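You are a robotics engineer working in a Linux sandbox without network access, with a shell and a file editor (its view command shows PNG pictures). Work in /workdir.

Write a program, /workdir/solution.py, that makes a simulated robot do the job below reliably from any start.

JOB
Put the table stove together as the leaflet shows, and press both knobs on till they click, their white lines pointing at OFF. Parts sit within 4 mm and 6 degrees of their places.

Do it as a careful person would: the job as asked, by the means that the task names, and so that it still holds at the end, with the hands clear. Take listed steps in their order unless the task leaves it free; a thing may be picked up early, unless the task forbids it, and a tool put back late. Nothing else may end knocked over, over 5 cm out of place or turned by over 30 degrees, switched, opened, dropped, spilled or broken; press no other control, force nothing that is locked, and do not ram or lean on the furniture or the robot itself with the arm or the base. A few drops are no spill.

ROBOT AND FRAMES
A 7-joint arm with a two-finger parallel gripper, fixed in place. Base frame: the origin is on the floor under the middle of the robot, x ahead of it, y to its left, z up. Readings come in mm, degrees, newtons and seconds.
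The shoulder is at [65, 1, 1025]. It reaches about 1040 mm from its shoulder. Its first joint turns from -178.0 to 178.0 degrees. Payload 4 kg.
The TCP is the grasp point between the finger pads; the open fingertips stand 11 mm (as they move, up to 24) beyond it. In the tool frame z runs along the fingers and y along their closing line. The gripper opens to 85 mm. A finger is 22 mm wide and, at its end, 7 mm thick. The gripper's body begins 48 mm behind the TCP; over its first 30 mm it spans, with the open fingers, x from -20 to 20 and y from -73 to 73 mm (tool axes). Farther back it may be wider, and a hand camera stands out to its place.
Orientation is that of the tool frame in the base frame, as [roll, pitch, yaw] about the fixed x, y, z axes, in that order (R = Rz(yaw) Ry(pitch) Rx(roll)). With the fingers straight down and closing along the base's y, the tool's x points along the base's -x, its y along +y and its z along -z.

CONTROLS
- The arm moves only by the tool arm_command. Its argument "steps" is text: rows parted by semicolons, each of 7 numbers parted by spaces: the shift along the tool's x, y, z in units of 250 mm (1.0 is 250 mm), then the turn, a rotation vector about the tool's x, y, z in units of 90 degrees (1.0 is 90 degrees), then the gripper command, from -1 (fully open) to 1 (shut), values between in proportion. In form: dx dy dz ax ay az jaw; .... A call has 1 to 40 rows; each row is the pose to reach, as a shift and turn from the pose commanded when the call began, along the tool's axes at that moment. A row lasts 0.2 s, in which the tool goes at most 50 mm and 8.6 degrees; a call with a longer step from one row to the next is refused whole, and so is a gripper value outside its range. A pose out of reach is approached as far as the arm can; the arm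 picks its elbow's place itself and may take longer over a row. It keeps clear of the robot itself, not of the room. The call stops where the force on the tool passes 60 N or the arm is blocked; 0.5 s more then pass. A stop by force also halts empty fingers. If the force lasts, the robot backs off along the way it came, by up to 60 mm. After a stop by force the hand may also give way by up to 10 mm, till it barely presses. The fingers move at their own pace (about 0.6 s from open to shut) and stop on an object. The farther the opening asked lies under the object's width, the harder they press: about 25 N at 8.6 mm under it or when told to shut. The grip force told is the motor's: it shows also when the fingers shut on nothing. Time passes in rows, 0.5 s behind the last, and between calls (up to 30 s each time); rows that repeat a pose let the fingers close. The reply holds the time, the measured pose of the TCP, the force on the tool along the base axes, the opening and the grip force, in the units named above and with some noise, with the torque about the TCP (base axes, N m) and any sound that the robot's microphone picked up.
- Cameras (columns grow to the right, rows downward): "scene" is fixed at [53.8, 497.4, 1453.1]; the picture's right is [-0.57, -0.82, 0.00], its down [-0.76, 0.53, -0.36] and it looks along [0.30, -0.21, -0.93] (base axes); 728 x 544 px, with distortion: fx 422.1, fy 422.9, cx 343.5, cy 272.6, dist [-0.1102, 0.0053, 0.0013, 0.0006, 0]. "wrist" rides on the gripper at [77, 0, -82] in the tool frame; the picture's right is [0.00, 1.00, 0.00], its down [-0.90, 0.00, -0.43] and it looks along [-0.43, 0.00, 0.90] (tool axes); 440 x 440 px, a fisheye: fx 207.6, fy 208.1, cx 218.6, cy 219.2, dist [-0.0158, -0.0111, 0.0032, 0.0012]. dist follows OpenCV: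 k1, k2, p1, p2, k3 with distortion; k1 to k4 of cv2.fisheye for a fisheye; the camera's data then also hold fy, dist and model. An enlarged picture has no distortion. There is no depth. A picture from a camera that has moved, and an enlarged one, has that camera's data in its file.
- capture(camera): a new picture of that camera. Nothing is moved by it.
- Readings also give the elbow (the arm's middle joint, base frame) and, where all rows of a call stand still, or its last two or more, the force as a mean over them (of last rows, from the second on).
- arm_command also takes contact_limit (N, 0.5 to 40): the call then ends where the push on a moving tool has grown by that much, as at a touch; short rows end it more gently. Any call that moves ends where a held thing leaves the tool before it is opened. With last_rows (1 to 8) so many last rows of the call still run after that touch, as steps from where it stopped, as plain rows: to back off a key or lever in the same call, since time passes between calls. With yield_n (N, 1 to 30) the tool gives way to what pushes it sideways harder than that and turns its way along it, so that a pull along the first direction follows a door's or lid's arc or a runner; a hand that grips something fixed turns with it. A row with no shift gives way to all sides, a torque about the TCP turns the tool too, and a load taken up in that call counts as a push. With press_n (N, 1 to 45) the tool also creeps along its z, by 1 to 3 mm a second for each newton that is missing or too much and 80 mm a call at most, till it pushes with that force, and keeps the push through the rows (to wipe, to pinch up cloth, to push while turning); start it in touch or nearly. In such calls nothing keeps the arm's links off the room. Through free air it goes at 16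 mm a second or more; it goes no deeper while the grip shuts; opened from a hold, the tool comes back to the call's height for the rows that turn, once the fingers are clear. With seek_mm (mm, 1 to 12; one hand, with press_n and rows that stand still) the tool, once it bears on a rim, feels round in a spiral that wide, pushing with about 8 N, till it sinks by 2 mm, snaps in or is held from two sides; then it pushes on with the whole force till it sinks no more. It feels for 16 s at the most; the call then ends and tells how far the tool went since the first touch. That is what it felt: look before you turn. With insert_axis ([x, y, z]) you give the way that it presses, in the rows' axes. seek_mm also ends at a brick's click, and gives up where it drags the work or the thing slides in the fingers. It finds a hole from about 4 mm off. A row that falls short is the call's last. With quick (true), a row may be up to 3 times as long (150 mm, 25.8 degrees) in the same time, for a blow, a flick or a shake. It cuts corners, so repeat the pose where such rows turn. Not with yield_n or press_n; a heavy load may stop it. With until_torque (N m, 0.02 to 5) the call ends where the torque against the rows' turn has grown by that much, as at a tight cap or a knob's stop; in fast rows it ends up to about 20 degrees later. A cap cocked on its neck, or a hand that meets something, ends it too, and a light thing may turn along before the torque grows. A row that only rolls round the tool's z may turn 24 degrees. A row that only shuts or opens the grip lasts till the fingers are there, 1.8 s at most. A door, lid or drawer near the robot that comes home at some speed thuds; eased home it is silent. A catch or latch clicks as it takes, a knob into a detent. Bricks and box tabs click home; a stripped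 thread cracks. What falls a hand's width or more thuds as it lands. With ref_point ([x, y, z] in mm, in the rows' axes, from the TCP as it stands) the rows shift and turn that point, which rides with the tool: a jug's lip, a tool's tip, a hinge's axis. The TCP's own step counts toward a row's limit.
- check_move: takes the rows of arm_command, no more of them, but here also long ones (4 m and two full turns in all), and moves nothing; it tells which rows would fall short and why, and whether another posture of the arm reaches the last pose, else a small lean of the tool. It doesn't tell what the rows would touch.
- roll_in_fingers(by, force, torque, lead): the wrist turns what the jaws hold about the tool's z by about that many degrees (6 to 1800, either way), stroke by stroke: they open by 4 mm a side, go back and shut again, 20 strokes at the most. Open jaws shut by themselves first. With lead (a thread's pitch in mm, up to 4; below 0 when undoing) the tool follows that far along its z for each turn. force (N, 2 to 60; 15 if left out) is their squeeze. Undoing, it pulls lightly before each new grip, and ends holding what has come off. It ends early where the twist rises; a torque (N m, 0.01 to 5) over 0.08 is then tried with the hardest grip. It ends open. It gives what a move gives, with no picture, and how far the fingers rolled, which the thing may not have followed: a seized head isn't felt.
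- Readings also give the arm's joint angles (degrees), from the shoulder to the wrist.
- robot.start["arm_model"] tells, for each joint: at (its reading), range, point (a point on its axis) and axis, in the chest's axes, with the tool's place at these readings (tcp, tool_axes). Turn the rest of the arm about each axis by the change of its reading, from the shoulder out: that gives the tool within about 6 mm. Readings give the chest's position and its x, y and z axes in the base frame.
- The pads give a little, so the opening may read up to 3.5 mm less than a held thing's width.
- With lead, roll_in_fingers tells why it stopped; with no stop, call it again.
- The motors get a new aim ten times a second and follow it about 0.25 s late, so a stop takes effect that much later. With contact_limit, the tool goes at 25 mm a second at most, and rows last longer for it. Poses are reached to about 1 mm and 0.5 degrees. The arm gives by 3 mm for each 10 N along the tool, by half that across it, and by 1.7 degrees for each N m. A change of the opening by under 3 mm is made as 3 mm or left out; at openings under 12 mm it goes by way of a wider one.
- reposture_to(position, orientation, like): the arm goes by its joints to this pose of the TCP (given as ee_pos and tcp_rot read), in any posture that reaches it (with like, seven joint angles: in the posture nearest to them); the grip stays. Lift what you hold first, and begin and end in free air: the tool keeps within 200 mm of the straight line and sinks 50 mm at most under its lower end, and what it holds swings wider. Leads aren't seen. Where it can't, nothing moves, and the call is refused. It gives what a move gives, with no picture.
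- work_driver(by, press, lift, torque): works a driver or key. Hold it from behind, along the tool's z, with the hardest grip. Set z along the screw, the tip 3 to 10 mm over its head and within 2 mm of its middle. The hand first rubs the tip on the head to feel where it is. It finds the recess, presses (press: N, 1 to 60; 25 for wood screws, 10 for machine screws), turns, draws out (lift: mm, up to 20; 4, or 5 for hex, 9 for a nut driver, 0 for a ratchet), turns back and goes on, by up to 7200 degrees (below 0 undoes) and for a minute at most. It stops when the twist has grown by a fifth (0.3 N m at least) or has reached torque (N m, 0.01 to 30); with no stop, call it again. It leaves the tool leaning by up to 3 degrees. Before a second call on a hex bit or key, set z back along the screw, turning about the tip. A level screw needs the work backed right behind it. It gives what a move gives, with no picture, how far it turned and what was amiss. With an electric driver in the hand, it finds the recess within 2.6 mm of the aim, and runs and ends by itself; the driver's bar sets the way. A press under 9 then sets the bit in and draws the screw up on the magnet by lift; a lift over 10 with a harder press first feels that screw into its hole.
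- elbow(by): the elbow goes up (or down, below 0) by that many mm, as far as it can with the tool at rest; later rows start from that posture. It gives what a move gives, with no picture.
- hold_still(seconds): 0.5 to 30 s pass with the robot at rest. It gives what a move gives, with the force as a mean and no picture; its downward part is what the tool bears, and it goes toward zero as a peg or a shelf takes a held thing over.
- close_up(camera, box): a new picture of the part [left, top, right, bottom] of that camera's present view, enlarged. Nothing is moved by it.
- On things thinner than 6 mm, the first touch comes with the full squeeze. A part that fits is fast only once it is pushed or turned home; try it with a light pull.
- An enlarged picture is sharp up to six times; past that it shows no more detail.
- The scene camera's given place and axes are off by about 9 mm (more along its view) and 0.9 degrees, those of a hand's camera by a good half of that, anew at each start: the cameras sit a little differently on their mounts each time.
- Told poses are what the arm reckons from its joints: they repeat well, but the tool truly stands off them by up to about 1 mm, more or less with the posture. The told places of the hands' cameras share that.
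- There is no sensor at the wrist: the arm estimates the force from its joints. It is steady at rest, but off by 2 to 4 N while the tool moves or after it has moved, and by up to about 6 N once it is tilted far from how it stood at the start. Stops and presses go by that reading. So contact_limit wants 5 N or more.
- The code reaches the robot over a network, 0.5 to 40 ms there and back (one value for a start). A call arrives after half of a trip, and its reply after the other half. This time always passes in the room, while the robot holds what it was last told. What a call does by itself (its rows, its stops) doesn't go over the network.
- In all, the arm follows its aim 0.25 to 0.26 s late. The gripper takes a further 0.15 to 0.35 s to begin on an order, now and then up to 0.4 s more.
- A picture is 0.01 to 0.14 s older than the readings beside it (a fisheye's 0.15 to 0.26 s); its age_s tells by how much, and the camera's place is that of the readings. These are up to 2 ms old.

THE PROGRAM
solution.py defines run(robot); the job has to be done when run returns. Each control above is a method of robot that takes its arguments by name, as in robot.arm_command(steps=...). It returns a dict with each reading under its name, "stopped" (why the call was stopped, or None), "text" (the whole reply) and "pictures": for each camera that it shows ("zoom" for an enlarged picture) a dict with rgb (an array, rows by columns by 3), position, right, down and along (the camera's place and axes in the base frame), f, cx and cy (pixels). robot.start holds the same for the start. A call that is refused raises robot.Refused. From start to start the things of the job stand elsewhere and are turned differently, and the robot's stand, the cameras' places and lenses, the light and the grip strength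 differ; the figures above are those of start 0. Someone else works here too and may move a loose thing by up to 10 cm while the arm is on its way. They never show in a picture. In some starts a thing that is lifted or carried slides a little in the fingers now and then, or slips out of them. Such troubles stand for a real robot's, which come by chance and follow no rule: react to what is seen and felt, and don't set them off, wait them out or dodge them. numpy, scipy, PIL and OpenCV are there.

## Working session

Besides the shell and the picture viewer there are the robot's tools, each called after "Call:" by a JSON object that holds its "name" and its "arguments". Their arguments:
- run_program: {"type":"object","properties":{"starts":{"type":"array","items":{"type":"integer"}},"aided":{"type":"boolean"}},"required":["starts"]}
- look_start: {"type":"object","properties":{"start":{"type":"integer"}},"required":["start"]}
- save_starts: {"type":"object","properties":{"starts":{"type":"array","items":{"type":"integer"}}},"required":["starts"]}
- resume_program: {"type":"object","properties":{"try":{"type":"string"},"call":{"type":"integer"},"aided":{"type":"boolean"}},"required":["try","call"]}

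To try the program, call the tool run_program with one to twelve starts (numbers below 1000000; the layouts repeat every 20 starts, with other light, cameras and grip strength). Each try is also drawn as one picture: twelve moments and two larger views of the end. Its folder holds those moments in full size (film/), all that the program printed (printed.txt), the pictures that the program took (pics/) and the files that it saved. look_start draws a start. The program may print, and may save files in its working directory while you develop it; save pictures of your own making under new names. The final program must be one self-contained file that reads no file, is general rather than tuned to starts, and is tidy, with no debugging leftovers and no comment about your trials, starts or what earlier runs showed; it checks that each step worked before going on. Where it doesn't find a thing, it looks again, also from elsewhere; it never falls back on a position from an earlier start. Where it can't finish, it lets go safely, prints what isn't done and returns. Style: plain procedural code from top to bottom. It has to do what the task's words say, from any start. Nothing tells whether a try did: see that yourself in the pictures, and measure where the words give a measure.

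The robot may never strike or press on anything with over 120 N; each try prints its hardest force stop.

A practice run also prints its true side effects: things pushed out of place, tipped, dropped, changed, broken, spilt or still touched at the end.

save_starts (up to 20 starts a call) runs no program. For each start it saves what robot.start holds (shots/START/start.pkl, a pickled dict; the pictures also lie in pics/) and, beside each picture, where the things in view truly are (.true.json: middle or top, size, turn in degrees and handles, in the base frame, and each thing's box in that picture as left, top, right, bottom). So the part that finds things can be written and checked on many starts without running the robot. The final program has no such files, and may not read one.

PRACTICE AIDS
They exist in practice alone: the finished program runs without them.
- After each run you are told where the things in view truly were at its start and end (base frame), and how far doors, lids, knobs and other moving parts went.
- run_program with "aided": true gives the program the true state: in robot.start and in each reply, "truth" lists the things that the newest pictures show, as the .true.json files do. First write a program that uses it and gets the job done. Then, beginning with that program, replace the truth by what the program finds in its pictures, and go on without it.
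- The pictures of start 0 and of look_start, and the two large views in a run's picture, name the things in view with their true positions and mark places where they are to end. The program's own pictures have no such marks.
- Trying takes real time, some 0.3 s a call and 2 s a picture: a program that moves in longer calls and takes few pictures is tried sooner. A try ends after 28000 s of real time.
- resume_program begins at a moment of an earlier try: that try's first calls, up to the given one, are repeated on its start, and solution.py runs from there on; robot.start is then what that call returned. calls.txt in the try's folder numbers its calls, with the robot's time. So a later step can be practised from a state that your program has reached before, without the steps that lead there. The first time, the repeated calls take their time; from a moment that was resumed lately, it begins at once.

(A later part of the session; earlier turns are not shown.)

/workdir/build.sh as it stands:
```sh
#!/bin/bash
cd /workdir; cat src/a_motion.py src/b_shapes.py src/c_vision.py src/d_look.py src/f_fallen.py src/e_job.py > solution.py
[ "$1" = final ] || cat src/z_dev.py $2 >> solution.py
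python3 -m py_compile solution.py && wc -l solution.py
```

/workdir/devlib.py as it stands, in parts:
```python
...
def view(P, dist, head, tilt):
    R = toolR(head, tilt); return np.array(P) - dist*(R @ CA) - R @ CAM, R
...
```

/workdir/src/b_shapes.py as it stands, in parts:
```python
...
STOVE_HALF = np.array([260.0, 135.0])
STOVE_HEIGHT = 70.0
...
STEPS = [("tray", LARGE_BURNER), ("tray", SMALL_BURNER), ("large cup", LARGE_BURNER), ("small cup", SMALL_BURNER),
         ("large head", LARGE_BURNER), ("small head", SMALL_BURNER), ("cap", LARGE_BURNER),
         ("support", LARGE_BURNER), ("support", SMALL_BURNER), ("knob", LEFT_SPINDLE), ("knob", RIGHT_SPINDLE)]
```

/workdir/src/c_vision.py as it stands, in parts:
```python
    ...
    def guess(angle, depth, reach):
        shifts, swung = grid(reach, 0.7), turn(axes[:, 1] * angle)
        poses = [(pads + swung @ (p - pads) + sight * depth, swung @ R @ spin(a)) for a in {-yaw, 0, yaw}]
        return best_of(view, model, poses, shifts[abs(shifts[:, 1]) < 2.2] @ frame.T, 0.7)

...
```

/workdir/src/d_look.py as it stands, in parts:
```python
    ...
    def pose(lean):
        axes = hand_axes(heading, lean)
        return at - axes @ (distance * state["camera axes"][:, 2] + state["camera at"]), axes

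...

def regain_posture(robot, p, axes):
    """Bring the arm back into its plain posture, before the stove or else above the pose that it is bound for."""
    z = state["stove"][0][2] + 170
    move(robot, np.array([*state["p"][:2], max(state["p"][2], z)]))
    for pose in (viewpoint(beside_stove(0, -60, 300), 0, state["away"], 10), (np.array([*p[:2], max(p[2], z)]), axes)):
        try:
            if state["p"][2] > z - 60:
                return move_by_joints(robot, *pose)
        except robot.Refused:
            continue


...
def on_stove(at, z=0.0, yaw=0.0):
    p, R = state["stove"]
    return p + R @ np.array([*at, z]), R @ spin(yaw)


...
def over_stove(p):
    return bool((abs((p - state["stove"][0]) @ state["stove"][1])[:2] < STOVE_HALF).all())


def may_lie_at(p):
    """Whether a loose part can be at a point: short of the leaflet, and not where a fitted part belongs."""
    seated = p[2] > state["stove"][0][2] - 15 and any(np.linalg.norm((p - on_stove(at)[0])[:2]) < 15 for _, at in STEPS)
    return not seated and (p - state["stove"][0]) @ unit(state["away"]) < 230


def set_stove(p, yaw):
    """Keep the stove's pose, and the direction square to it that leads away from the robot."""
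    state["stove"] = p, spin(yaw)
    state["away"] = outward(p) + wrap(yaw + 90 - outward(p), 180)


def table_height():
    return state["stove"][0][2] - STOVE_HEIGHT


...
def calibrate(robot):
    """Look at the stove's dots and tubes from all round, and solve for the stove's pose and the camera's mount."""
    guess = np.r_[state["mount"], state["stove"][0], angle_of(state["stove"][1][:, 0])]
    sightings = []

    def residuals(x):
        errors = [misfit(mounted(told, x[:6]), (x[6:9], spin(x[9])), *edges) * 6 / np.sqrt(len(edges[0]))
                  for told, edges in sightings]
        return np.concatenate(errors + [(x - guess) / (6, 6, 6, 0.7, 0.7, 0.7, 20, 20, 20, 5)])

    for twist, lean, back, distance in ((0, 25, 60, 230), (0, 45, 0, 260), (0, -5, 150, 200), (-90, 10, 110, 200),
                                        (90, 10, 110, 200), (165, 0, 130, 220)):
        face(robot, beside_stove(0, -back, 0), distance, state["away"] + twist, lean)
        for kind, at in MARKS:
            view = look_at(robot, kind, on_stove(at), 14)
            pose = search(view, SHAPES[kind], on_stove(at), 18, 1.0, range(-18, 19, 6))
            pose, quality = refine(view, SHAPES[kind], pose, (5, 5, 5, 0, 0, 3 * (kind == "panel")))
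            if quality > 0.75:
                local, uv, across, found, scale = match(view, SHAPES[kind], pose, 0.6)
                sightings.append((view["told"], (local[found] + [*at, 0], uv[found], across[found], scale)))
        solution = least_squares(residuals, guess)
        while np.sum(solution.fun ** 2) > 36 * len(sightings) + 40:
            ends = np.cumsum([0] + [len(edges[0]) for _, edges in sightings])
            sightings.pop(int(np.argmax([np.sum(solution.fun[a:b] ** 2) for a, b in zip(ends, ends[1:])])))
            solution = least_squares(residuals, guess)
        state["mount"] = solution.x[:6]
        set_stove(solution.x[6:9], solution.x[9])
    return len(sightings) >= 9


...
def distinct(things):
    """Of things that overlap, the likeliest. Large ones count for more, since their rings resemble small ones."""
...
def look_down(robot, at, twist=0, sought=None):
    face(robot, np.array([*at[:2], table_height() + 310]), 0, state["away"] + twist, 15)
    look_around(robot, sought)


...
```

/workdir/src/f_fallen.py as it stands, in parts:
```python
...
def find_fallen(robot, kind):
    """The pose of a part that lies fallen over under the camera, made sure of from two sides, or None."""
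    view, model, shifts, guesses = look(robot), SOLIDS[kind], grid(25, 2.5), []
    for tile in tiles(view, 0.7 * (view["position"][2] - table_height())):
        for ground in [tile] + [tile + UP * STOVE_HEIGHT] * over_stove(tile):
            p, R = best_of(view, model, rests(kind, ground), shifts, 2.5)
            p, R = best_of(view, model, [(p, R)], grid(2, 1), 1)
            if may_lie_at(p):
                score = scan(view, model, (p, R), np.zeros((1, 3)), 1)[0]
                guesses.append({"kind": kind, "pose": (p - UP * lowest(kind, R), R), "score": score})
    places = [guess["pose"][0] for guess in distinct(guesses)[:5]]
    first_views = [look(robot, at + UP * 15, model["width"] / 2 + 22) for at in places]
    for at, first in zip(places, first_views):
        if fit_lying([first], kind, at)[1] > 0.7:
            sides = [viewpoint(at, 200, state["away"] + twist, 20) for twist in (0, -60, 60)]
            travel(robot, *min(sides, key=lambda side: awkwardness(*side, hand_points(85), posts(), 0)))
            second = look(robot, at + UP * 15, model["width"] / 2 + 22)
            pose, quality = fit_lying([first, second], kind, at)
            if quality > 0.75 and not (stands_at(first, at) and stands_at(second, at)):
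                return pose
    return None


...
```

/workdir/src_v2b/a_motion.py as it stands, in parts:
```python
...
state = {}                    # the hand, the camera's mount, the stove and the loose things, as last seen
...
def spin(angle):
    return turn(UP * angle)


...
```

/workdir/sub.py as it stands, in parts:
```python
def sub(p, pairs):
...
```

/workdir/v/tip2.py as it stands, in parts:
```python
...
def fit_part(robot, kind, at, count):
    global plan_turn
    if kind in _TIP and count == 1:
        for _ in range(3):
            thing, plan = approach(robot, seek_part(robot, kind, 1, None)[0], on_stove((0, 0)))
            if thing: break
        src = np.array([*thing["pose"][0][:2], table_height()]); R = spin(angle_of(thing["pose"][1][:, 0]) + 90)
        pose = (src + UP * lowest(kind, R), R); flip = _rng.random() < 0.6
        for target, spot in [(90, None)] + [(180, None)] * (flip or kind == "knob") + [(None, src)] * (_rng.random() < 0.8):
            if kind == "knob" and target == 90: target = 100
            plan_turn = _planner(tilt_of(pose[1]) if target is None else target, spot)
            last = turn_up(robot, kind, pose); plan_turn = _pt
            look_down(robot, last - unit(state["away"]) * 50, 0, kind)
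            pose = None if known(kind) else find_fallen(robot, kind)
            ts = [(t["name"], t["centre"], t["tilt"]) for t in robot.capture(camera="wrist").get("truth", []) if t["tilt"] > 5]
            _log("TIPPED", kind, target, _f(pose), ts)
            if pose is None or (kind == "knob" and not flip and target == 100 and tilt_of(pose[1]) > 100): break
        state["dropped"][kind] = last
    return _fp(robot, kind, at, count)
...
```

```bash
cd /workdir && for d in runs/024_start*; do echo "== $d $(tail -1 $d/log.txt)"; grep -n "TIPPED\|find_fallen\|regain\|STOP\|SHORT\|stands_at  -> True\|Error\|put_back\|inspect  -> None" $d/log.txt | cut -c1-190; done | head -230
```

```text
== runs/024_start0 [963 p268] END 1307.0 cpu 189
48:[157 p46] TIPPED large cup 90 None []
79:[227 p66] find_fallen (small cup) -> None 
80:[228 p66] TIPPED small cup 90 None [('small burner cup', [508.0, 476.0, 828.0], 52)]
89: [244 p76] find_fallen (small cup) -> [513.8 471.6 832.3]y-23.6t53.7 
121:[338 p98] find_fallen (large head) -> [454.4 447.2 839. ]y-101.1t87.8 
122:[339 p98] TIPPED large head 90 [454.4 447.2 839. ]y-101.1t87.8 [('large burner head', [454.0, 449.0, 840.0], 90)]
130:[365 p107] find_fallen (large head) -> [262.9 422.5 769.3]y-133.4t89.7 
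131:[366 p107] TIPPED large head None [262.9 422.5 769.3]y-133.4t89.7 [('large burner head', [262.0, 425.0, 770.0], 90)]
139: [381 p116] find_fallen (large head) -> [262.9 422.6 769.2]y-97.6t89.2 
165:[456 p129] TIPPED small head 90 None []
185: [497 p138] SHORT [277.8 690.  929.5] [287.6 686.1 929.5] [67.7, 73.0, -28.8, 2.3, 20.2, 101.6, 67.0] out of reach, approached as far as the arm can: row 2 (row 2: joint 4 at its end (1 
186: [497 p138] > regain_posture 
187:  [498 p138] SHORT [287.6 686.1 979.5] [286.9 684.  941. ] [67.4, 71.3, -28.7, 4.2, 20.1, 101.1, 66.5] out of reach, approached as far as the arm can: row 1 (row 1: joint 4 at its end (1
189: [499 p138] regain_posture  -> None 
196: [528 p148] > regain_posture 
198: [530 p148] regain_posture  -> None 
201:[534 p149] find_fallen (cap) -> [459.7 442.9 823.7]y156.1t88.0 
202:[535 p149] TIPPED cap 90 [459.7 442.9 823.7]y156.1t88.0 [('simmer cap', [461.0, 446.0, 824.0], 90)]
211:[566 p160] find_fallen (cap) -> [481.7 465.2 816.1]y171.6t177.8 
212:[567 p160] TIPPED cap 180 [481.7 465.2 816.1]y171.6t177.8 [('simmer cap', [481.0, 466.0, 819.0], 180)]
221: [584 p171] find_fallen (cap) -> [481.7 465.3 816. ]y171.1t177.6 
229:  [611 p181] > regain_posture 
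231:  [613 p181] regain_posture  -> None 
234: [617 p182] find_fallen (cap) -> [503.5 483.  823.3]y169.8t92.5 
244: [647 p193] find_fallen (cap) -> [503.9 484.9 823.6]y48.0t58.6 
323:[849 p237] find_fallen (knob) -> [551.3 531.5 819.2]y45.9t119.3 
324:[850 p237] TIPPED knob 100 [551.3 531.5 819.2]y45.9t119.3 [('stove knob', [551.0, 533.0, 822.0], 121)]
332: [866 p247] find_fallen (knob) -> [551.4 531.4 819.4]y45.3t118.6 
334:  [879 p247] SHORT [534.  516.5 927.1] [539.2 520.  929.4] [48.7, 71.7, 50.7, 2.2, -49.3, 106.2, -108.2] out of reach, approached as far as the arm can: row 2 (row 2: joint 4 at its end 
343: [900 p258] find_fallen (knob) -> [544.7 510.9 819.7]y118.7t118.8 
== runs/024_start14 [989 p262] END 1368.6 cpu 163
6:[52 p23] SHORT [242.2 381.6 951.6] [  2.4 609.7 950.8] [115.8, 40.4, 27.5, 70.7, -6.7, 62.1, -46.9] out of reach, approached as far as the arm can: row 1 (row 1: the arm would meet the rob
7:[52 p23] > regain_posture 
8: [53 p23] SHORT [  2.4 609.7 980. ] [  2.4 609.7 950.8] [115.8, 40.4, 27.5, 70.7, -6.7, 62.1, -46.9] out of reach, approached as far as the arm can: row 1 (row 1: the arm would meet the ro
10:[54 p23] regain_posture  -> None 
53:[155 p46] TIPPED large cup 90 None []
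78:[219 p59] TIPPED small cup 90 None []
91:  [252 p65] SHORT [564.8 502.7 930. ] [559.9 511.7 929.7] [29.5, 75.8, -100.2, 36.5, -89.8, -97.4, 175.3] out of reach, approached as far as the arm can: row 3 (row 3: joint 7 at its end 
92:  [252 p65] > regain_posture 
93:   [253 p65] SHORT [559.9 511.7 980. ] [560.6 510.7 936.5] [29.8, 75.1, -100.1, 35.5, -90.0, -97.9, 175.3] out of reach, approached as far as the arm can: row 1 (row 1: joint 7 at its end
95:  [254 p65] regain_posture  -> None 
110:[295 p77] find_fallen (large head) -> [400.6 564.1 839.6]y-117.2t87.7 
111:[296 p77] TIPPED large head 90 [400.6 564.1 839.6]y-117.2t87.7 [('large burner head', [401.0, 565.0, 840.0], 90)]
116: [318 p85] > regain_posture 
118: [320 p85] regain_posture  -> None 
121:[324 p86] find_fallen (large head) -> [408.  555.3 818.9]y-174.4t179.7 
122:[325 p86] TIPPED large head 180 [408.  555.3 818.9]y-174.4t179.7 [('large burner head', [409.0, 556.0, 820.0], 180)]
129:[353 p95] find_fallen (large head) -> [244.9 484.4 748.6]y171.4t179.6 
130:[354 p95] TIPPED large head None [244.9 484.4 748.6]y171.4t179.6 [('large burner head', [245.0, 485.0, 750.0], 180)]
137: [369 p104] find_fallen (large head) -> [245.  484.5 748.3]y171.7t179.3 
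144: [394 p112] find_fallen (large head) -> [439.1 590.  838.9]y-33.1t90.0 
167: [461 p123] STOP stopped in row 7: the held thing left the tool; the commanded pose is now the measured one : thud
169: [464 p123] SHORT [603.8 252.8 998.2] [601.6 251.3 979.1] [31.5, 63.7, 8.0, 15.6, 5.7, 117.7, 36.2] out of reach, approached as far as the arm can: row 5 (row 5: joint 6 at its end (1 is
176:[478 p132] find_fallen (small head) -> [437.1 334.8 748.6]y-172.2t179.2 
177:[479 p132] TIPPED small head 90 [437.1 334.8 748.6]y-172.2t179.2 [('small burner head', [437.0, 336.0, 749.0], 180)]
184:[509 p141] find_fallen (small head) -> [399.9 547.8 819. ]y176.9t179.9 
185:[510 p141] TIPPED small head 180 [399.9 547.8 819. ]y176.9t179.9 [('small burner head', [401.0, 549.0, 819.0], 180)]
192:[540 p150] find_fallen (small head) -> [599.8 248.1 748.3]y-174.3t179.5 
193:[541 p150] TIPPED small head None [599.8 248.1 748.3]y-174.3t179.5 [('small burner head', [600.0, 249.0, 749.0], 180)]
200: [556 p159] find_fallen (small head) -> [600.  248.3 748.4]y-173.8t179.8 
207: [585 p167] find_fallen (small head) -> [446.  585.5 833.4]y-126.1t91.2 
214: [614 p175] find_fallen (small head) -> [447.1 589.  834. ]y58.4t88.9 
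243: [702 p196] > regain_posture 
245: [704 p196] regain_posture  -> None 
248:[708 p197] find_fallen (cap) -> [398.7 546.6 822.9]y2.8t90.3 
249:[709 p197] TIPPED cap 90 [398.7 546.6 822.9]y2.8t90.3 [('simmer cap', [401.0, 550.0, 824.0], 90)]
251:[726 p197] STOP stopped in row 10: the arm was blocked (arm near the robot's body); the commanded pose is now the measured one  [ 28.4 544.4 949.6] [-3.1 -0.1  0.8] 85.1
252:[726 p197] > regain_posture 
254:[728 p197] regain_posture  -> None 
261:[743 p207] find_fallen (cap) -> [ 91.2 614.7 752.3]y11.6t90.0 
262:[744 p207] TIPPED cap None [ 91.2 614.7 752.3]y11.6t90.0 [('simmer cap', [91.0, 618.0, 754.0], 90)]
270: [760 p217] find_fallen (cap) -> [ 91.5 614.3 752.8]y19.5t90.1 
293: [814 p228] > regain_posture 
295: [816 p228] regain_posture  -> None 
351:[948 p255] TIPPED knob 100 None []
== runs/024_start17 [1157 p339] END 1618.5 cpu 255
52:[160 p52] find_fallen (large cup) -> [506.8 432.8 835.1]y119.3t50.7 
53:[161 p52] TIPPED large cup 90 [506.8 432.8 835.1]y119.3t50.7 [('large burner cup', [510.0, 428.0, 831.0], 49)]
62:[192 p63] find_fallen (large cup) -> [484.5 382.2 816.9]y173.7t179.8 
63:[193 p63] TIPPED large cup 180 [484.5 382.2 816.9]y173.7t179.8 [('large burner cup', [485.0, 383.0, 826.0], 180)]
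71: [225 p74] stands_at  -> True 
72: [225 p74] stands_at  -> True 
76:[230 p75] find_fallen (large cup) -> [140.6 393.  747. ]y171.3t177.7 
77:[231 p75] TIPPED large cup None [140.6 393.  747. ]y171.3t177.7 [('large burner cup', [141.0, 393.0, 756.0], 180)]
88: [253 p87] find_fallen (large cup) -> [140.5 392.8 746.9]y170.9t178.2 
91: [268 p87] > regain_posture 
93: [270 p87] regain_posture  -> None 
100: [285 p97] find_fallen (large cup) -> [420.  343.8 835.3]y-169.7t50.6 
126:[356 p110] > regain_posture 
128:[358 p110] regain_posture  -> None 
140:[374 p121] find_fallen (small cup) -> [492.8 411.3 833.7]y108.5t53.9 
141:[375 p121] TIPPED small cup 90 [492.8 411.3 833.7]y108.5t53.9 [('small burner cup', [494.0, 406.0, 828.0], 52)]
149: [407 p132] stands_at  -> True 
150: [407 p132] stands_at  -> True 
154:[412 p133] find_fallen (small cup) -> [497.7  67.  762. ]y-11.3t54.7 
155:[413 p133] TIPPED small cup None [497.7  67.  762. ]y-11.3t54.7 [('small burner cup', [492.0, 69.0, 758.0], 52)]
163:  [430 p144] stands_at  -> True 
164:  [430 p144] stands_at  -> True 
168: [435 p145] find_fallen (small cup) -> [498.   67.1 763.9]y-27.5t54.2 
171: [447 p145] > regain_posture 
173: [449 p145] regain_posture  -> None 
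200:[518 p165] find_fallen (large head) -> [488.4 382.7 839.4]y-128.2t87.8 
201:[519 p165] TIPPED large head 90 [488.4 382.7 839.4]y-128.2t87.8 [('large burner head', [489.0, 384.0, 840.0], 90)]
207: [533 p173] find_fallen (large head) -> [488.5 382.8 839.6]y-93.0t87.9 
210: [549 p173] > regain_posture 
212: [551 p173] regain_posture  -> None 
234:[606 p184] > regain_posture 
236:[608 p184] regain_posture  -> None 
242:[622 p193] find_fallen (small head) -> [461.8 367.9 833.2]y-128.9t88.4 
243:[623 p193] TIPPED small head 90 [461.8 367.9 833.2]y-128.9t88.4 [('small burner head', [463.0, 369.0, 834.0], 90)]
250:[653 p202] find_fallen (small head) -> [487.  385.8 819. ]y176.8t179.6 
251:[654 p202] TIPPED small head 180 [487.  385.8 819. ]y176.8t179.6 [('small burner head', [487.0, 386.0, 819.0], 180)]
258:[684 p211] find_fallen (small head) -> [452.  127.9 748.8]y177.1t179.3 
259:[685 p211] TIPPED small head None [452.  127.9 748.8]y177.1t179.3 [('small burner head', [452.0, 128.0, 749.0], 180)]
266: [700 p220] find_fallen (small head) -> [452.  128.  748.6]y174.0t180.0 
269: [715 p220] > regain_posture 
271: [717 p220] regain_posture  -> None 
276: [730 p228] find_fallen (small head) -> [479.2 369.3 833.8]y19.8t88.8 
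300:[804 p239] > regain_posture 
302:[806 p239] regain_posture  -> None 
310:[822 p250] find_fallen (cap) -> [466.1 363.5 823.2]y164.5t88.2 
311:[823 p250] TIPPED cap 90 [466.1 363.5 823.2]y164.5t88.2 [('simmer cap', [469.0, 366.0, 824.0], 90)]
320:[853 p261] find_fallen (cap) -> [485.9 384.6 816.6]y-173.2t177.3 
321:[854 p261] TIPPED cap 180 [485.9 384.6 816.6]y-173.2t177.3 [('simmer cap', [486.0, 385.0, 819.0], 180)]
330:[883 p272] find_fallen (cap) -> [348.  228.3 746.6]y176.8t177.2 
331:[884 p272] TIPPED cap None [348.  228.3 746.6]y176.8t177.2 [('simmer cap', [349.0, 229.0, 749.0], 180)]
340: [901 p283] find_fallen (cap) -> [348.3 228.6 746.7]y-176.2t177.3 
350: [932 p294] find_fallen (cap) -> [477.1 372.9 824. ]y19.5t88.7 
427:[1114 p332] TIPPED knob 100 None []
== runs/024_start2 [1079 p328] END 1455.7 cpu 215
48:[151 p46] TIPPED large cup 90 None []
51: [151 p46] > regain_posture 
53: [153 p46] regain_posture  -> None 
76:[214 p59] TIPPED small cup 90 None []
104:[286 p78] find_fallen (large head) -> [416.1 501.2 840.9]y-137.6t87.9 
105:[287 p78] TIPPED large head 90 [416.1 501.2 840.9]y-137.6t87.9 [('large burner head', [416.0, 502.0, 840.0], 90)]
111: [310 p87] > regain_posture 
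113: [312 p87] regain_posture  -> None 
116:[316 p88] find_fallen (large head) -> [412.6 502.3 820.6]y-177.4t179.1 
117:[317 p88] TIPPED large head 180 [412.6 502.3 820.6]y-177.4t179.1 [('large burner head', [412.0, 503.0, 820.0], 180)]
124:[345 p97] find_fallen (large head) -> [164.4 476.4 749.3]y175.4t178.8 
125:[346 p97] TIPPED large head None [164.4 476.4 749.3]y175.4t178.8 [('large burner head', [163.0, 477.0, 750.0], 180)]
132: [361 p106] find_fallen (large head) -> [164.3 476.3 749.1]y171.1t179.1 
142: [389 p114] find_fallen (large head) -> None 
149: [399 p121] find_fallen (large head) -> None 
156: [408 p128] find_fallen (large head) -> None 
165: [422 p137] find_fallen (large head) -> None 
172: [432 p144] find_fallen (large head) -> None 
179: [441 p151] find_fallen (large head) -> None 
185: [454 p159] find_fallen (large head) -> [442.3 516.8 841.1]y-5.7t89.5 
209:[531 p170] > regain_posture 
211:[533 p170] regain_posture  -> None 
218:[548 p180] find_fallen (small head) -> [401.2 491.6 834.7]y-117.4t88.5 
219:[549 p180] TIPPED small head 90 [401.2 491.6 834.7]y-117.4t88.5 [('small burner head', [402.0, 494.0, 833.0], 90)]
227:[579 p190] find_fallen (small head) -> [437.3 521.3 821.1]y171.2t179.6 
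228:[580 p190] TIPPED small head 180 [437.3 521.3 821.1]y171.2t179.6 [('small burner head', [436.0, 521.0, 819.0], 180)]
235:[609 p199] find_fallen (small head) -> [409.5 263.4 749.7]y170.8t179.1 
236:[610 p199] TIPPED small head None [409.5 263.4 749.7]y170.8t179.1 [('small burner head', [409.0, 264.0, 749.0], 180)]
243: [625 p208] find_fallen (small head) -> [409.5 263.3 749.8]y173.3t179.0 
251: [657 p217] find_fallen (small head) -> [447.2 530.4 835.1]y92.8t89.1 
282:[744 p239] find_fallen (cap) -> [385.7 486.7 824. ]y-157.4t89.4 
283:[745 p239] TIPPED cap 90 [385.7 486.7 824. ]y-157.4t89.4 [('simmer cap', [387.0, 489.0, 824.0], 90)]
292:[777 p250] find_fallen (cap) -> [205.2 414.3 753.2]y-93.4t88.8 
293:[778 p250] TIPPED cap None [205.2 414.3 753.2]y-93.4t88.8 [('simmer cap', [205.0, 417.0, 754.0], 90)]
302: [795 p261] find_fallen (cap) -> [205.  414.2 753.2]y-96.8t88.9 
305: [812 p261] > regain_posture 
307: [814 p261] regain_posture  -> None 
385:[990 p306] find_fallen (knob) -> [477.  543.  821.9]y61.9t119.5 
386:[991 p306] TIPPED knob 100 [477.  543.  821.9]y61.9t119.5 [('stove knob', [477.0, 543.0, 822.0], 121)]
395: [1008 p317] find_fallen (knob) -> [477.1 543.3 822.1]y58.0t118.7 
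== runs/024_start5 [989 p285] END 1329.5 cpu 211
48:[154 p45] TIPPED large cup 90 None []
73:[210 p58] TIPPED small cup 90 None []
93: [263 p67] STOP stopped in row 6: the held thing left the tool; the commanded pose is now the measured one : thud
98:[271 p69] TIPPED large head 90 None []
123:[334 p86] find_fallen (small head) -> [550.9 388.5 835.1]y180.0t87.6 
124:[335 p86] TIPPED small head 90 [550.9 388.5 835.1]y180.0t87.6 [('small burner head', [552.0, 390.0, 834.0], 90)]
131:[365 p95] find_fallen (small head) -> [549.8 391.9 820.5]y170.7t179.4 
132:[366 p95] TIPPED small head 180 [549.8 391.9 820.5]y170.7t179.4 [('small burner head', [550.0, 392.0, 819.0], 180)]
139:[397 p104] find_fallen (small head) -> [475.4 196.4 749.8]y173.7t179.4 
140:[398 p104] TIPPED small head None [475.4 196.4 749.8]y173.7t179.4 [('small burner head', [475.0, 197.0, 749.0], 180)]
147: [413 p113] find_fallen (small head) -> [475.4 196.3 749.7]y170.4t179.1 
155: [434 p122] find_fallen (small head) -> [457.3 249.  749.6]y174.6t179.4 
160:  [458 p129] > regain_posture 
162:  [460 p129] regain_posture  -> None 
165: [464 p130] find_fallen (small head) -> [563.9 421.  835.1]y91.8t88.9 
197:[550 p152] find_fallen (cap) -> [548.6 391.8 824.7]y-72.4t89.8 
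198:[551 p152] TIPPED cap 90 [548.6 391.8 824.7]y-72.4t89.8 [('simmer cap', [551.0, 394.0, 824.0], 90)]
207:[583 p163] find_fallen (cap) -> [545.7 389.8 818. ]y-175.0t178.1 
208:[584 p163] TIPPED cap 180 [545.7 389.8 818. ]y-175.0t178.1 [('simmer cap', [546.0, 390.0, 819.0], 180)]
217:[613 p174] find_fallen (cap) -> [432.2 307.6 747.6]y-171.4t178.1 
218:[614 p174] TIPPED cap None [432.2 307.6 747.6]y-171.4t178.1 [('simmer cap', [432.0, 308.0, 749.0], 180)]
227: [631 p185] find_fallen (cap) -> [432.5 307.5 747.8]y-173.0t178.2 
241: [670 p198] find_fallen (cap) -> [589.6 436.5 825.4]y-80.1t92.5 
255: [707 p210] find_fallen (cap) -> None 
264: [719 p219] find_fallen (cap) -> None 
272: [729 p227] find_fallen (cap) -> None 
280: [745 p238] find_fallen (cap) -> [602.1 447.5 825.7]y33.3t58.4 
282:  [752 p238] STOP stopped in row 3: the held thing left the tool; the commanded pose is now the measured one  [599.3 445.5 913.9] [ 0.9 -1.9 -1.4] 0.0
334: [862 p263] > regain_posture 
336: [864 p263] regain_posture  -> None 
337: [866 p263] SHORT [544.7 253.4 931.6] [545.2 256.6 937. ] [26.0, 63.9, 1.9, 26.0, -5.6, 117.9, 171.9] out of reach, approached as far as the arm can: row 4 (row 4: joint 6 at its end (1 
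338: [866 p263] > regain_posture 
339:  [867 p263] SHORT [545.2 256.6 981.6] [543.9 255.7 942.3] [25.0, 63.1, -3.5, 26.8, -1.3, 117.4, 170.4] out of reach, approached as far as the arm can: row 1 (row 1: joint 6 at its end (
341: [868 p263] regain_posture  -> None 
342: [870 p263] SHORT [544.7 253.4 931.6] [541.6 259.1 936. ] [23.7, 64.2, -7.9, 26.4, 0.3, 117.6, 166.0] out of reach, approached as far as the arm can: row 3 (row 3: joint 6 at its end (1 
365: [931 p274] STOP stopped in row 4: the held thing left the tool; the commanded pose is now the measured one  [396.9 372.5 856.6] [-1.2 -0.2 -1.1] 0.0
371:[942 p278] TIPPED knob 100 None []
== runs/024_start8 [1027 p282] END 1430.4 cpu 191
4:[44 p21] > regain_posture 
6:[46 p21] regain_posture  -> None 
51:[160 p46] TIPPED large cup 90 None []
76:[220 p59] TIPPED small cup 90 None []
105:[296 p78] find_fallen (large head) -> [445.8 413.3 838.9]y-132.0t87.7 
106:[297 p78] TIPPED large head 90 [445.8 413.3 838.9]y-132.0t87.7 [('large burner head', [446.0, 414.0, 840.0], 90)]
112:[322 p86] find_fallen (large head) -> [229.9 377.7 768.7]y-69.5t88.2 
113:[323 p86] TIPPED large head None [229.9 377.7 768.7]y-69.5t88.2 [('large burner head', [230.0, 380.0, 770.0], 90)]
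119: [337 p94] find_fallen (large head) -> [229.9 377.3 769.2]y-24.7t89.0 
122: [354 p94] > regain_posture 
124: [356 p94] regain_posture  -> None 
149:[420 p107] > regain_posture 
151:[422 p107] regain_posture  -> None 
157:[436 p116] find_fallen (small head) -> [448.2 407.8 832.8]y-91.7t87.8 
158:[437 p116] TIPPED small head 90 [448.2 407.8 832.8]y-91.7t87.8 [('small burner head', [450.0, 409.0, 833.0], 90)]
166:[468 p126] find_fallen (small head) -> [459.1 417.9 818.6]y170.6t178.9 
167:[469 p126] TIPPED small head 180 [459.1 417.9 818.6]y170.6t178.9 [('small burner head', [459.0, 418.0, 819.0], 180)]
174:[496 p135] find_fallen (small head) -> [455.6 174.7 748.2]y179.1t178.9 
175:[497 p135] TIPPED small head None [455.6 174.7 748.2]y179.1t178.9 [('small burner head', [455.0, 175.0, 749.0], 180)]
182: [512 p144] find_fallen (small head) -> [455.7 174.9 748.3]y175.9t178.6 
```

View /workdir/runs/024_start17/film.png

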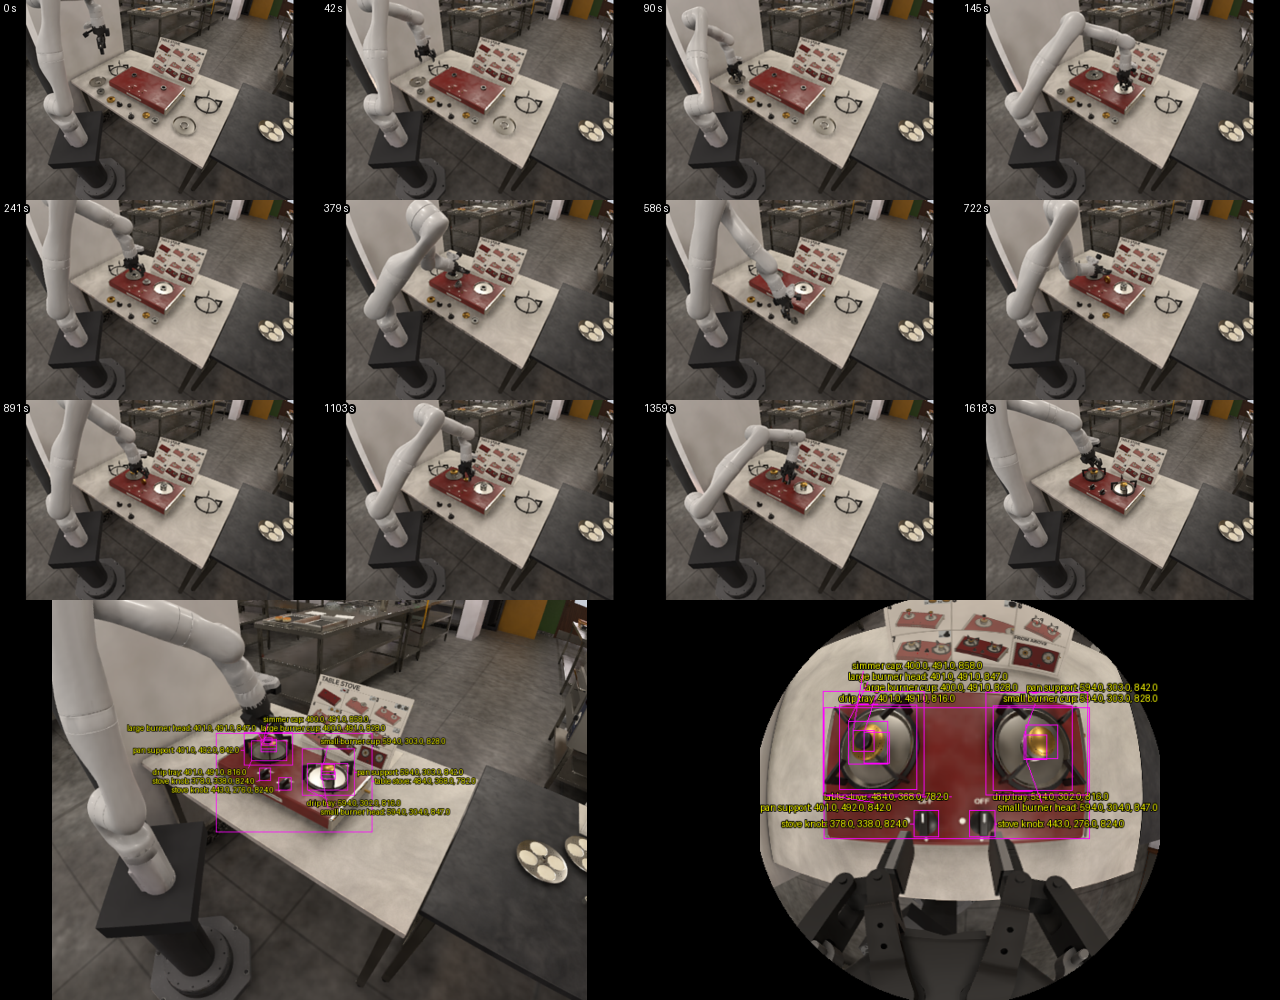

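```bash
cd /workdir && awk '$1<60' runs/024_start14/joints.txt | cut -c1-110; echo; awk '$1>712 && $1<735' runs/024_start14/joints.txt; ls runs | grep -E "start(14|34|54|74)$"; awk '$1<60' runs/014_start54/joints.txt 2>/dev/null| cut -c1-110
```

```text
7 [86.4, 34.8, 39.3, 92.2, -28.1, 37.0, 7.8] [378.9 520.1 936.3]
12 [84.3, 29.3, 27.4, 110.5, -35.8, -0.3, 16.8] [384.1 528.1 945.7]
17 [71.4, 45.9, 27.6, 62.1, -19.9, 81.0, -0.4] [351.8 492.9 931.2]
18 [70.9, 47.4, 26.9, 63.3, -20.3, 78.8, 0.1] [352.6 493.1 908.2]
23 [70.7, 46.3, 26.9, 61.3, -19.7, 81.7, -0.5] [352.3 492.5 929.6]
24 [85.7, 53.0, 52.2, 59.2, -29.4, 82.6, -87.5] [358.9 517.2 929.4]
25 [85.4, 54.2, 51.3, 60.6, -29.8, 80.9, -87.1] [358.4 515.8 909.6]
30 [85.1, 52.9, 51.5, 58.8, -29.1, 83.4, -87.4] [358.6 515.1 930. ]
31 [59.9, 38.9, 9.2, 73.4, -14.7, 62.0, 53.6] [368.6 508.1 929.5]
32 [53.0, 42.7, 0.0, 65.8, -10.7, 70.2, 86.6] [372.6 505.4 929.8]
33 [53.1, 44.1, -0.3, 66.8, -10.3, 68.3, 87.1] [371.9 506.1 909.2]
38 [53.0, 43.1, -0.4, 65.0, -10.0, 71.2, 86.5] [371.6 505.9 929.4]
39 [53.4, 40.3, -13.0, 70.7, 8.5, 70.0, 144.8] [336.5 488.7 930.6]
40 [53.7, 40.3, -12.8, 71.3, 9.0, 69.3, 144.3] [335.8 488.7 927.2]
45 [80.8, 48.6, 10.7, 58.1, -18.2, 49.9, 22.3] [207.9 733.2 934.9]
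46 [100.3, 65.5, 40.0, 30.5, -13.9, 62.0, -40.2] [163.5 820.2 939.2]
49 [115.8, 40.3, 27.5, 70.7, -6.7, 62.1, -46.9] [  2.8 609.9 951.8]
52 [115.8, 40.4, 27.5, 70.7, -6.7, 62.1, -46.9] [  2.4 609.7 950.8]
53 [115.8, 40.4, 27.5, 70.7, -6.7, 62.1, -46.9] [  2.4 609.7 950.8]
55 [67.8, 12.7, -0.7, 113.8, 9.1, 39.4, -28.4] [242.7 381.3 950.2]
58 [18.9, 16.2, 5.6, 108.3, -13.9, 43.7, 41.5] [480.4 153.3 952.2]

714 [56.3, 56.4, -4.3, 54.1, 3.4, 69.8, -1.4] [398.3 546.8 838.8]
715 [56.5, 56.2, -4.1, 54.4, 3.7, 69.5, -1.6] [399.  546.7 840. ]
716 [56.5, 56.2, -4.1, 54.4, 3.7, 69.5, -1.6] [399.  546.8 839.9]
717 [56.6, 56.2, -4.1, 54.6, 3.7, 69.4, -1.7] [398.  546.8 838.7]
718 [56.5, 56.2, -4.1, 54.7, 3.7, 69.3, -1.7] [398.1 546.3 838.8]
719 [56.6, 52.8, -4.3, 48.3, 3.6, 79.2, -1.4] [398.  546.  911.1]
720 [80.4, 48.7, -15.0, 57.7, 12.0, 74.9, 11.3] [ 93.8 611.8 912.9]
721 [80.6, 58.1, -13.6, 66.6, 14.0, 56.9, 9.3] [ 92.2 612.7 768.4]
722 [80.6, 58.2, -13.6, 66.7, 14.1, 56.7, 9.3] [ 92.5 612.3 766.8]
724 [80.3, 53.7, -14.5, 64.7, 13.3, 63.2, 9.9] [ 92.7 611.6 825. ]
725 [80.3, 48.0, -15.7, 56.0, 12.0, 77.3, 11.6] [ 92.7 612.4 930.3]
726 [95.0, 30.4, -6.0, 85.8, 15.9, 55.8, -56.8] [ 28.4 544.4 949.6]
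727 [94.5, 28.7, -6.6, 82.5, 15.1, 60.6, -55.3] [ 28.8 544.7 980.5]
729 [98.2, 30.1, -4.3, 86.1, 17.4, 56.9, -64.1] [ 21.7 538.5 951.4]
009_start14
011_start34
013_start54
014_start74
020_start14
021_start14
023_start14
024_start14
```

```bash
cd /workdir && sed -n 236,290p runs/024_start5/log.txt | cut -c1-220; sed -n 136,188p runs/024_start2/log.txt | cut -c1-200
```

```text
  [660 p196] fit_lying (cap [432.3 384.3 811.6]) -> ([432.8 383.3 818.5]y-169.9t165.6 0.96) 
  [665 p197] fit_lying (cap [432.3 384.3 811.6]) -> ([437.1 377.9 818.3]y171.6t179.1 0.00) 
  [665 p197] fit_lying (cap [589.8 438.3 811.6]) -> ([589.8 436.9 825.2]y-57.0t90.8 0.96) 
  [670 p198] fit_lying (cap [589.8 438.3 811.6]) -> ([589.6 436.5 825.4]y-80.1t92.5 0.94) 
  [670 p198] stands_at  -> False 
 [670 p198] find_fallen (cap) -> [589.6 436.5 825.4]y-80.1t92.5 
  [670 p198] plan_turn  -> ([587.2 434.5 841.6]y39.9t169.0 [599.3 448.4 825.8]y31.3t59.5) 
 [685 p198] turn_up  -> [600.  448.7 824.7] [44.6, 39.3, 7.5, 99.4, 57.7, -4.6, -59.9]
  [690 p200] measure (cap [542.6 290.2 811.6]y0.0t0.0 3) -> ([541.1 288.  811.6]y0.0t0.0 0.00) 
  [691 p201] measure (cap [694.6 326.7 811.6]y0.0t0.0 3) -> ([693.2 325.1 811.6]y0.0t0.0 0.00) 
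  [692 p202] measure (cap [601.1 446.2 811.6]y0.0t0.0 3) -> ([600.3 445.6 811.6]y0.0t0.0 0.47) 
 [692 p202] look_around  -> None support[927, 212]0.76 support[375, 810]0.70 knob[393, 379]0.70 knob[533, 247]0.69 small cup[812, 558]0.52
  [698 p208] fit_lying (cap [542.4 290.9 811.6]) -> ([541.3 289.6 825.2]y81.4t67.9 0.74) 
  [702 p209] fit_lying (cap [542.4 290.9 811.6]) -> ([542.8 292.  825.9]y65.4t61.9 0.30) 
  [702 p209] fit_lying (cap [795.4 488.4 811.6]) -> ([802.2 489.1 825.7]y-159.8t58.7 0.90) 
  [707 p210] fit_lying (cap [795.4 488.4 811.6]) -> ([805.3 496.5 825.4]y69.5t87.5 0.58) 
  [707 p210] fit_lying (cap [404.9 378.4 741.6]) -> ([401.2 374.4 756.1]y49.9t61.9 0.67) 
  [707 p210] fit_lying (cap [693.4 326.9 811.6]) -> ([691.5 326.8 825.7]y-30.8t93.7 0.55) 
  [707 p210] fit_lying (cap [531.9 258.4 741.6]) -> ([533.6 258.7 756.1]y-46.9t59.6 0.52) 
 [707 p210] find_fallen (cap) -> None 
  [712 p212] measure (cap [340.4 544.  741.6]y0.0t0.0 3) -> ([340.8 544.5 741.6]y0.0t0.0 0.00) 
  [713 p213] measure (cap [466.9 539.5 811.6]y0.0t0.0 3) -> ([467.1 543.4 811.6]y0.0t0.0 0.00) 
 [713 p213] look_around  -> None support[927, 212]0.76 support[375, 810]0.69 knob[393, 379]0.70 knob[533, 247]0.69 small cup[812, 558]0.52
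  [719 p219] fit_lying (cap [489.7 490.3 811.6]) -> ([491.2 488.9 826.2]y75.8t59.1 0.61) 
  [719 p219] fit_lying (cap [293.2 790.3 741.6]) -> ([293.4 789.8 755.3]y-151.1t89.6 0.49) 
  [719 p219] fit_lying (cap [355.7 551.8 811.6]) -> ([354.  547.6 826. ]y-35.7t62.3 0.40) 
  [719 p219] fit_lying (cap [390.7 876.8 741.6]) -> ([379.6 887.9 755.9]y87.9t65.4 0.20) 
  [719 p219] fit_lying (cap [376.2 460.8 811.6]) -> ([378.  455.6 825.9]y-92.4t65.0 0.64) 
 [719 p219] find_fallen (cap) -> None 
  [723 p221] measure (cap [383.8 385.6 741.6]y0.0t0.0 3) -> ([382.9 382.2 741.6]y0.0t0.0 0.31) 
 [723 p221] look_around  -> None support[927, 212]0.76 support[375, 810]0.69 knob[533, 247]0.69 knob[394, 381]0.58 small cup[812, 558]0.52
  [729 p227] fit_lying (cap [384.6 387.9 741.6]) -> ([382.1 384.4 756.3]y145.6t61.8 0.47) 
  [729 p227] fit_lying (cap [384.6 562.9 811.6]) -> ([387.2 561.4 826.1]y-151.7t60.5 0.42) 
  [729 p227] fit_lying (cap [467.1 509.4 811.6]) -> ([469.6 507.2 825.8]y37.1t63.6 0.48) 
  [729 p227] fit_lying (cap [339.6 520.4 811.6]) -> ([340.3 519.8 825.8]y-61.2t86.7 0.43) 
  [729 p227] fit_lying (cap [159.6 304.9 741.6]) -> ([171.  318.4 755.7]y-8.6t88.4 0.52) 
 [729 p227] find_fallen (cap) -> None 
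  [733 p229] measure (cap [600.5 446.2 811.6]y0.0t0.0 3) -> ([598.8 444.7 811.5]y0.0t0.0 0.00) 
  [734 p230] measure (cap [462.5 471.2 811.6]y0.0t0.0 3) -> ([460.1 472.2 811.6]y0.0t0.0 0.00) 
  [735 p231] measure (cap [527.  245.2 741.6]y0.0t0.0 3) -> ([527.2 241.9 741.6]y0.0t0.0 0.39) 
 [735 p231] look_around  -> None support[927, 212]0.76 support[375, 810]0.69 knob[533, 248]0.75 knob[392, 378]0.71 small cup[812, 558]0.52
  [741 p237] fit_lying (cap [602.2 448.9 811.6]) -> ([601.5 447.3 825.7]y20.9t58.4 0.96) 
  [745 p238] fit_lying (cap [602.2 448.9 811.6]) -> ([602.1 447.5 825.7]y33.3t58.4 0.96) 
  [745 p238] stands_at  -> False 
 [745 p238] find_fallen (cap) -> [602.1 447.5 825.7]y33.3t58.4 
  [745 p238] plan_turn  -> ([599.6 445.6 841.9]y37.1t169.0 [579.  426.4 824.1]y37.4t3.6) 
  [752 p238] STOP stopped in row 3: the held thing left the tool; the commanded pose is now the measured one  [599.3 445.5 913.9] [ 0.9 -1.9 -1.4] 0.0
 [755 p238] turn_up  -> [602.1 447.6 897.3] [30.2, 53.7, -30.9, 41.3, 27.0, 78.5, -12.9]
  [759 p240] measure (cap [543.1 289.  811.6]y0.0t0.0 3) -> ([541.4 287.5 811.6]y0.0t0.0 0.00) 
  [760 p241] measure (cap [585.1 438.5 811.6]y0.0t0.0 3) -> ([585.6 438.2 811.6]y0.0t0.0 0.92) 
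  [761 p242] measure (cap [694.1 327.  811.6]y0.0t0.0 3) -> ([693.2 325.5 811.6]y0.0t0.0 0.00) 
 [761 p242] look_around  -> None cap[586, 438]1.22 support[927, 212]0.76 support[375, 810]0.69 knob[392, 378]0.71 knob[534, 248]0.70 small cup[812, 558]0.52
 [761 p242] plan_grip  -> (32.39 6 28.45) 
 [765 p243] look_around  -> None support[927, 212]0.76 support[375, 810]0.69 knob[392, 378]0.71 knob[534, 248]0.70 small cup[814, 555]0.49
 [766 p244] measure (cap [585.6 438.2 811.6]y0.0t0.0 12) -> ([585.3 437.6 811.5]y0.0t0.2 1.00) 
  [385 p113] fit_lying (large head [389.7 675.5 811.2]) -> ([389.6 673.8 819.8]y176.9t177.3 0.72) 
  [389 p114] fit_lying (large head [389.7 675.5 811.2]) -> ([391.9 672.4 819.7]y-168.4t179.3 0.33) 
  [389 p114] fit_lying (large head [402.2 265.  741.2]) -> ([401.7 264.9 749.6]y157.4t179.5 0.54) 
  [389 p114] fit_lying (large head [439.7 515.5 811.2]) -> ([440.9 513.3 840.3]y70.4t90.7 0.62) 
  [389 p114] fit_lying (large head [271.7 719.5 811.2]) -> ([257.6 720.5 840.6]y94.5t93.3 0.60) 
  [389 p114] fit_lying (large head [544.7 481.5 811.2]) -> ([555.  485.  840.6]y-38.6t89.9 0.48) 
 [389 p114] find_fallen (large head) -> None 
 [393 p115] look_around  -> None support[214, 858]0.75 support[830, 237]0.70 cap[206, 415]0.79 small head[406, 267]0.72 knob[259, 344]0.73 knob[330, 307]0.71
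  [399 p121] fit_lying (large head [409.9 634.6 811.2]) -> ([398.8 645.4 820.3]y173.2t178.5 0.65) 
  [399 p121] fit_lying (large head [173.9 825.6 741.2]) -> ([174.7 824.  770.8]y11.2t87.5 0.50) 
  [399 p121] fit_lying (large head [328.9 655.6 811.2]) -> ([330.  663.7 840.7]y-115.7t89.9 0.53) 
  [399 p121] fit_lying (large head [273.9 852.1 741.2]) -> ([272.8 848.6 770.8]y-165.2t88.8 0.40) 
  [399 p121] fit_lying (large head [381.4 712.1 811.2]) -> ([380.1 709.3 840.9]y173.2t90.9 0.40) 
 [399 p121] find_fallen (large head) -> None 
 [402 p122] look_around  -> None support[214, 858]0.75 support[830, 237]0.70 cap[206, 415]0.79 small head[406, 267]0.72 knob[259, 344]0.73 knob[330, 307]0.71
  [408 p128] fit_lying (large head [217.2 794.  741.2]) -> ([223.5 794.3 770.8]y79.4t89.6 0.33) 
  [408 p128] fit_lying (large head [171.7 875.  741.2]) -> ([169.6 874.2 771. ]y69.9t91.5 0.52) 
  [408 p128] fit_lying (large head [ 67.2 449.  741.2]) -> ([ 62.9 441.2 770.6]y149.7t89.5 0.37) 
  [408 p128] fit_lying (large head [170.7 819.  741.2]) -> ([161.  812.5 770.7]y165.6t94.0 0.37) 
  [408 p128] fit_lying (large head [273.2 699.  811.2]) -> ([269.8 694.  840.9]y-139.0t89.8 0.40) 
 [408 p128] find_fallen (large head) -> None 
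  [412 p130] measure (large head [452.8 526.4 811.2]y0.0t0.0 3) -> ([454.  524.1 811.2]y0.1t0.0 0.25) 
 [412 p130] look_around  -> None support[214, 858]0.75 support[830, 237]0.70 cap[207, 414]0.82 small head[404, 264]0.78 knob[330, 309]0.75 knob[260, 345]0.74
  [418 p136] fit_lying (large head [444.  516.2 811.2]) -> ([444.2 514.8 840. ]y-115.7t90.7 0.97) 
  [422 p137] fit_lying (large head [444.  516.2 811.2]) -> ([439.3 518.6 841. ]y109.0t89.9 0.00) 
  [422 p137] fit_lying (large head [350.5 616.7 811.2]) -> ([347.7 612.4 842.9]y-5.6t87.7 0.70) 
  [422 p137] fit_lying (large head [407.  266.7 741.2]) -> ([403.  274.7 770.5]y127.9t89.3 0.44) 
  [422 p137] fit_lying (large head [498.  446.7 811.2]) -> ([501.9 460.8 840.7]y19.4t87.9 0.62) 
  [422 p137] fit_lying (large head [176.5 254.2 741.2]) -> ([177.6 253.8 749.6]y179.1t178.7 0.65) 
 [422 p137] find_fallen (large head) -> None 
 [426 p138] look_around  -> None support[214, 858]0.75 support[830, 237]0.70 cap[207, 414]0.82 small head[411, 263]0.77 knob[260, 345]0.74 knob[333, 311]0.60
  [432 p144] fit_lying (large head [414.6 262.3 741.2]) -> ([415.  261.9 749.7]y167.6t173.9 0.42) 
  [432 p144] fit_lying (large head [312.1  81.3 741.2]) -> ([311.2  79.8 749.8]y-176.4t176.7 0.47) 
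  [432 p144] fit_lying (large head [273.6  19.8 741.2]) -> ([272.9  21.  770.7]y-65.9t89.6 0.45) 
  [432 p144] fit_lying (large head [560.6 353.8 811.2]) -> ([561.7 356.  840.8]y2.1t89.3 0.23) 
  [432 p144] fit_lying (large head [359.6  92.3 741.2]) -> ([347.5  88.5 770.7]y28.6t91.6 0.57) 
 [432 p144] find_fallen (large head) -> None 
 [435 p145] look_around  -> None support[214, 858]0.75 support[830, 237]0.70 cap[207, 414]0.82 small head[411, 263]0.77 knob[260, 345]0.74 knob[333, 311]0.60
  [441 p151] fit_lying (large head [545.6 462.3 811.2]) -> ([545.1 457.2 819.7]y176.3t177.9 0.66) 
  [441 p151] fit_lying (large head [610.6 418.3 811.2]) -> ([610.6 415.1 840.5]y-64.2t88.8 0.60) 
  [441 p151] fit_lying (large head [541.6 384.3 811.2]) -> ([544.3 383.7 840.1]y84.2t86.2 0.53) 
  [441 p151] fit_lying (large head [665.6 396.8 811.2]) -> ([665.  395.8 840.5]y-66.1t89.0 0.35) 
  [441 p151] fit_lying (large head [801.6 311.3 741.2]) -> ([800.  309.2 770.7]y125.8t90.6 0.32) 
 [441 p151] find_fallen (large head) -> None 
 [444 p152] look_around  -> None support[214, 858]0.75 support[830, 237]0.70 small head[411, 263]0.77 cap[206, 416]0.80 knob[260, 345]0.74 knob[333, 311]0.60
  [450 p158] fit_lying (large head [434.2 640.3 811.2]) -> ([437.4 648.9 841. ]y19.1t90.7 0.67) 
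  [450 p158] fit_lying (large head [440.2 515.3 811.2]) -> ([442.  515.7 840.6]y79.5t87.4 0.98) 
  [454 p159] fit_lying (large head [440.2 515.3 811.2]) -> ([442.3 516.8 841.1]y-5.7t89.5 0.94) 
  [454 p159] stands_at  -> False 
 [454 p159] find_fallen (large head) -> [442.3 516.8 841.1]y-5.7t89.5 
  [454 p159] plan_turn  -> ([442.3 516.8 852.8]y54.0t180.0 [449.  529.1 829.6]y52.8t23.5) 
 [468 p159] turn_up  -> [449.9 529.6 831.2] [50.2, 39.4, -4.5, 122.6, -1.8, -47.8, 3.7]
  [473 p161] measure (large head [447.8 526.6 811.2]y0.0t0.0 3) -> ([448.4 527.4 811.3]y1.6t0.0 1.00) 
```

```bash
cd /workdir && python3 - <<'P'
from sub import sub
sub('src/d_look.py',[
(('def may_lie_at(','def set_stove'),'''def may_lie_at(p):
    """Whether a loose part can be at a point: neither where the leaflet stands, nor where a fitted part belongs."""
    right, away, z = (p - state["stove"][0]) @ spin(state["away"] - 90)
    seated = z > -15 and any(np.linalg.norm((p - on_stove(at)[0])[:2]) < 15 for _, at in STEPS)
    return not seated and away < (STOVE_HALF[1] if abs(right) < STOVE_HALF[0] + 40 else 260)


'''),
('def regain_posture(robot, p, axes):\n    """Bring the arm back into its plain posture, before the stove or else above the pose that it is bound for."""',
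 'def regain_posture(robot, p, axes):\n    """Bring the arm back into its plain posture, before the stove or else above a given pose."""'),
('''        set_stove(solution.x[6:9], solution.x[9])
''','''        set_stove(solution.x[6:9], solution.x[9])
    regain_posture(robot, state["p"], state["R"])
'''),
])
sub('src/f_fallen.py',[
('''    places = [guess["pose"][0] for guess in distinct(guesses)[:5]]
''','''    places = [guess["pose"][0] for guess in distinct(guesses)[:5]]
    left = state["dropped"][kind]
    if np.linalg.norm((left - view["position"])[:2]) < 100:
        places.insert(0, np.array([*left[:2], table_height() + STOVE_HEIGHT * over_stove(left)]))
'''),
])
sub('v/tip2.py',[('''            look_down(robot, last''','''            state["dropped"][kind] = last; look_down(robot, last''')])
P
./build.sh dev
```

```text
1388 solution.py
```

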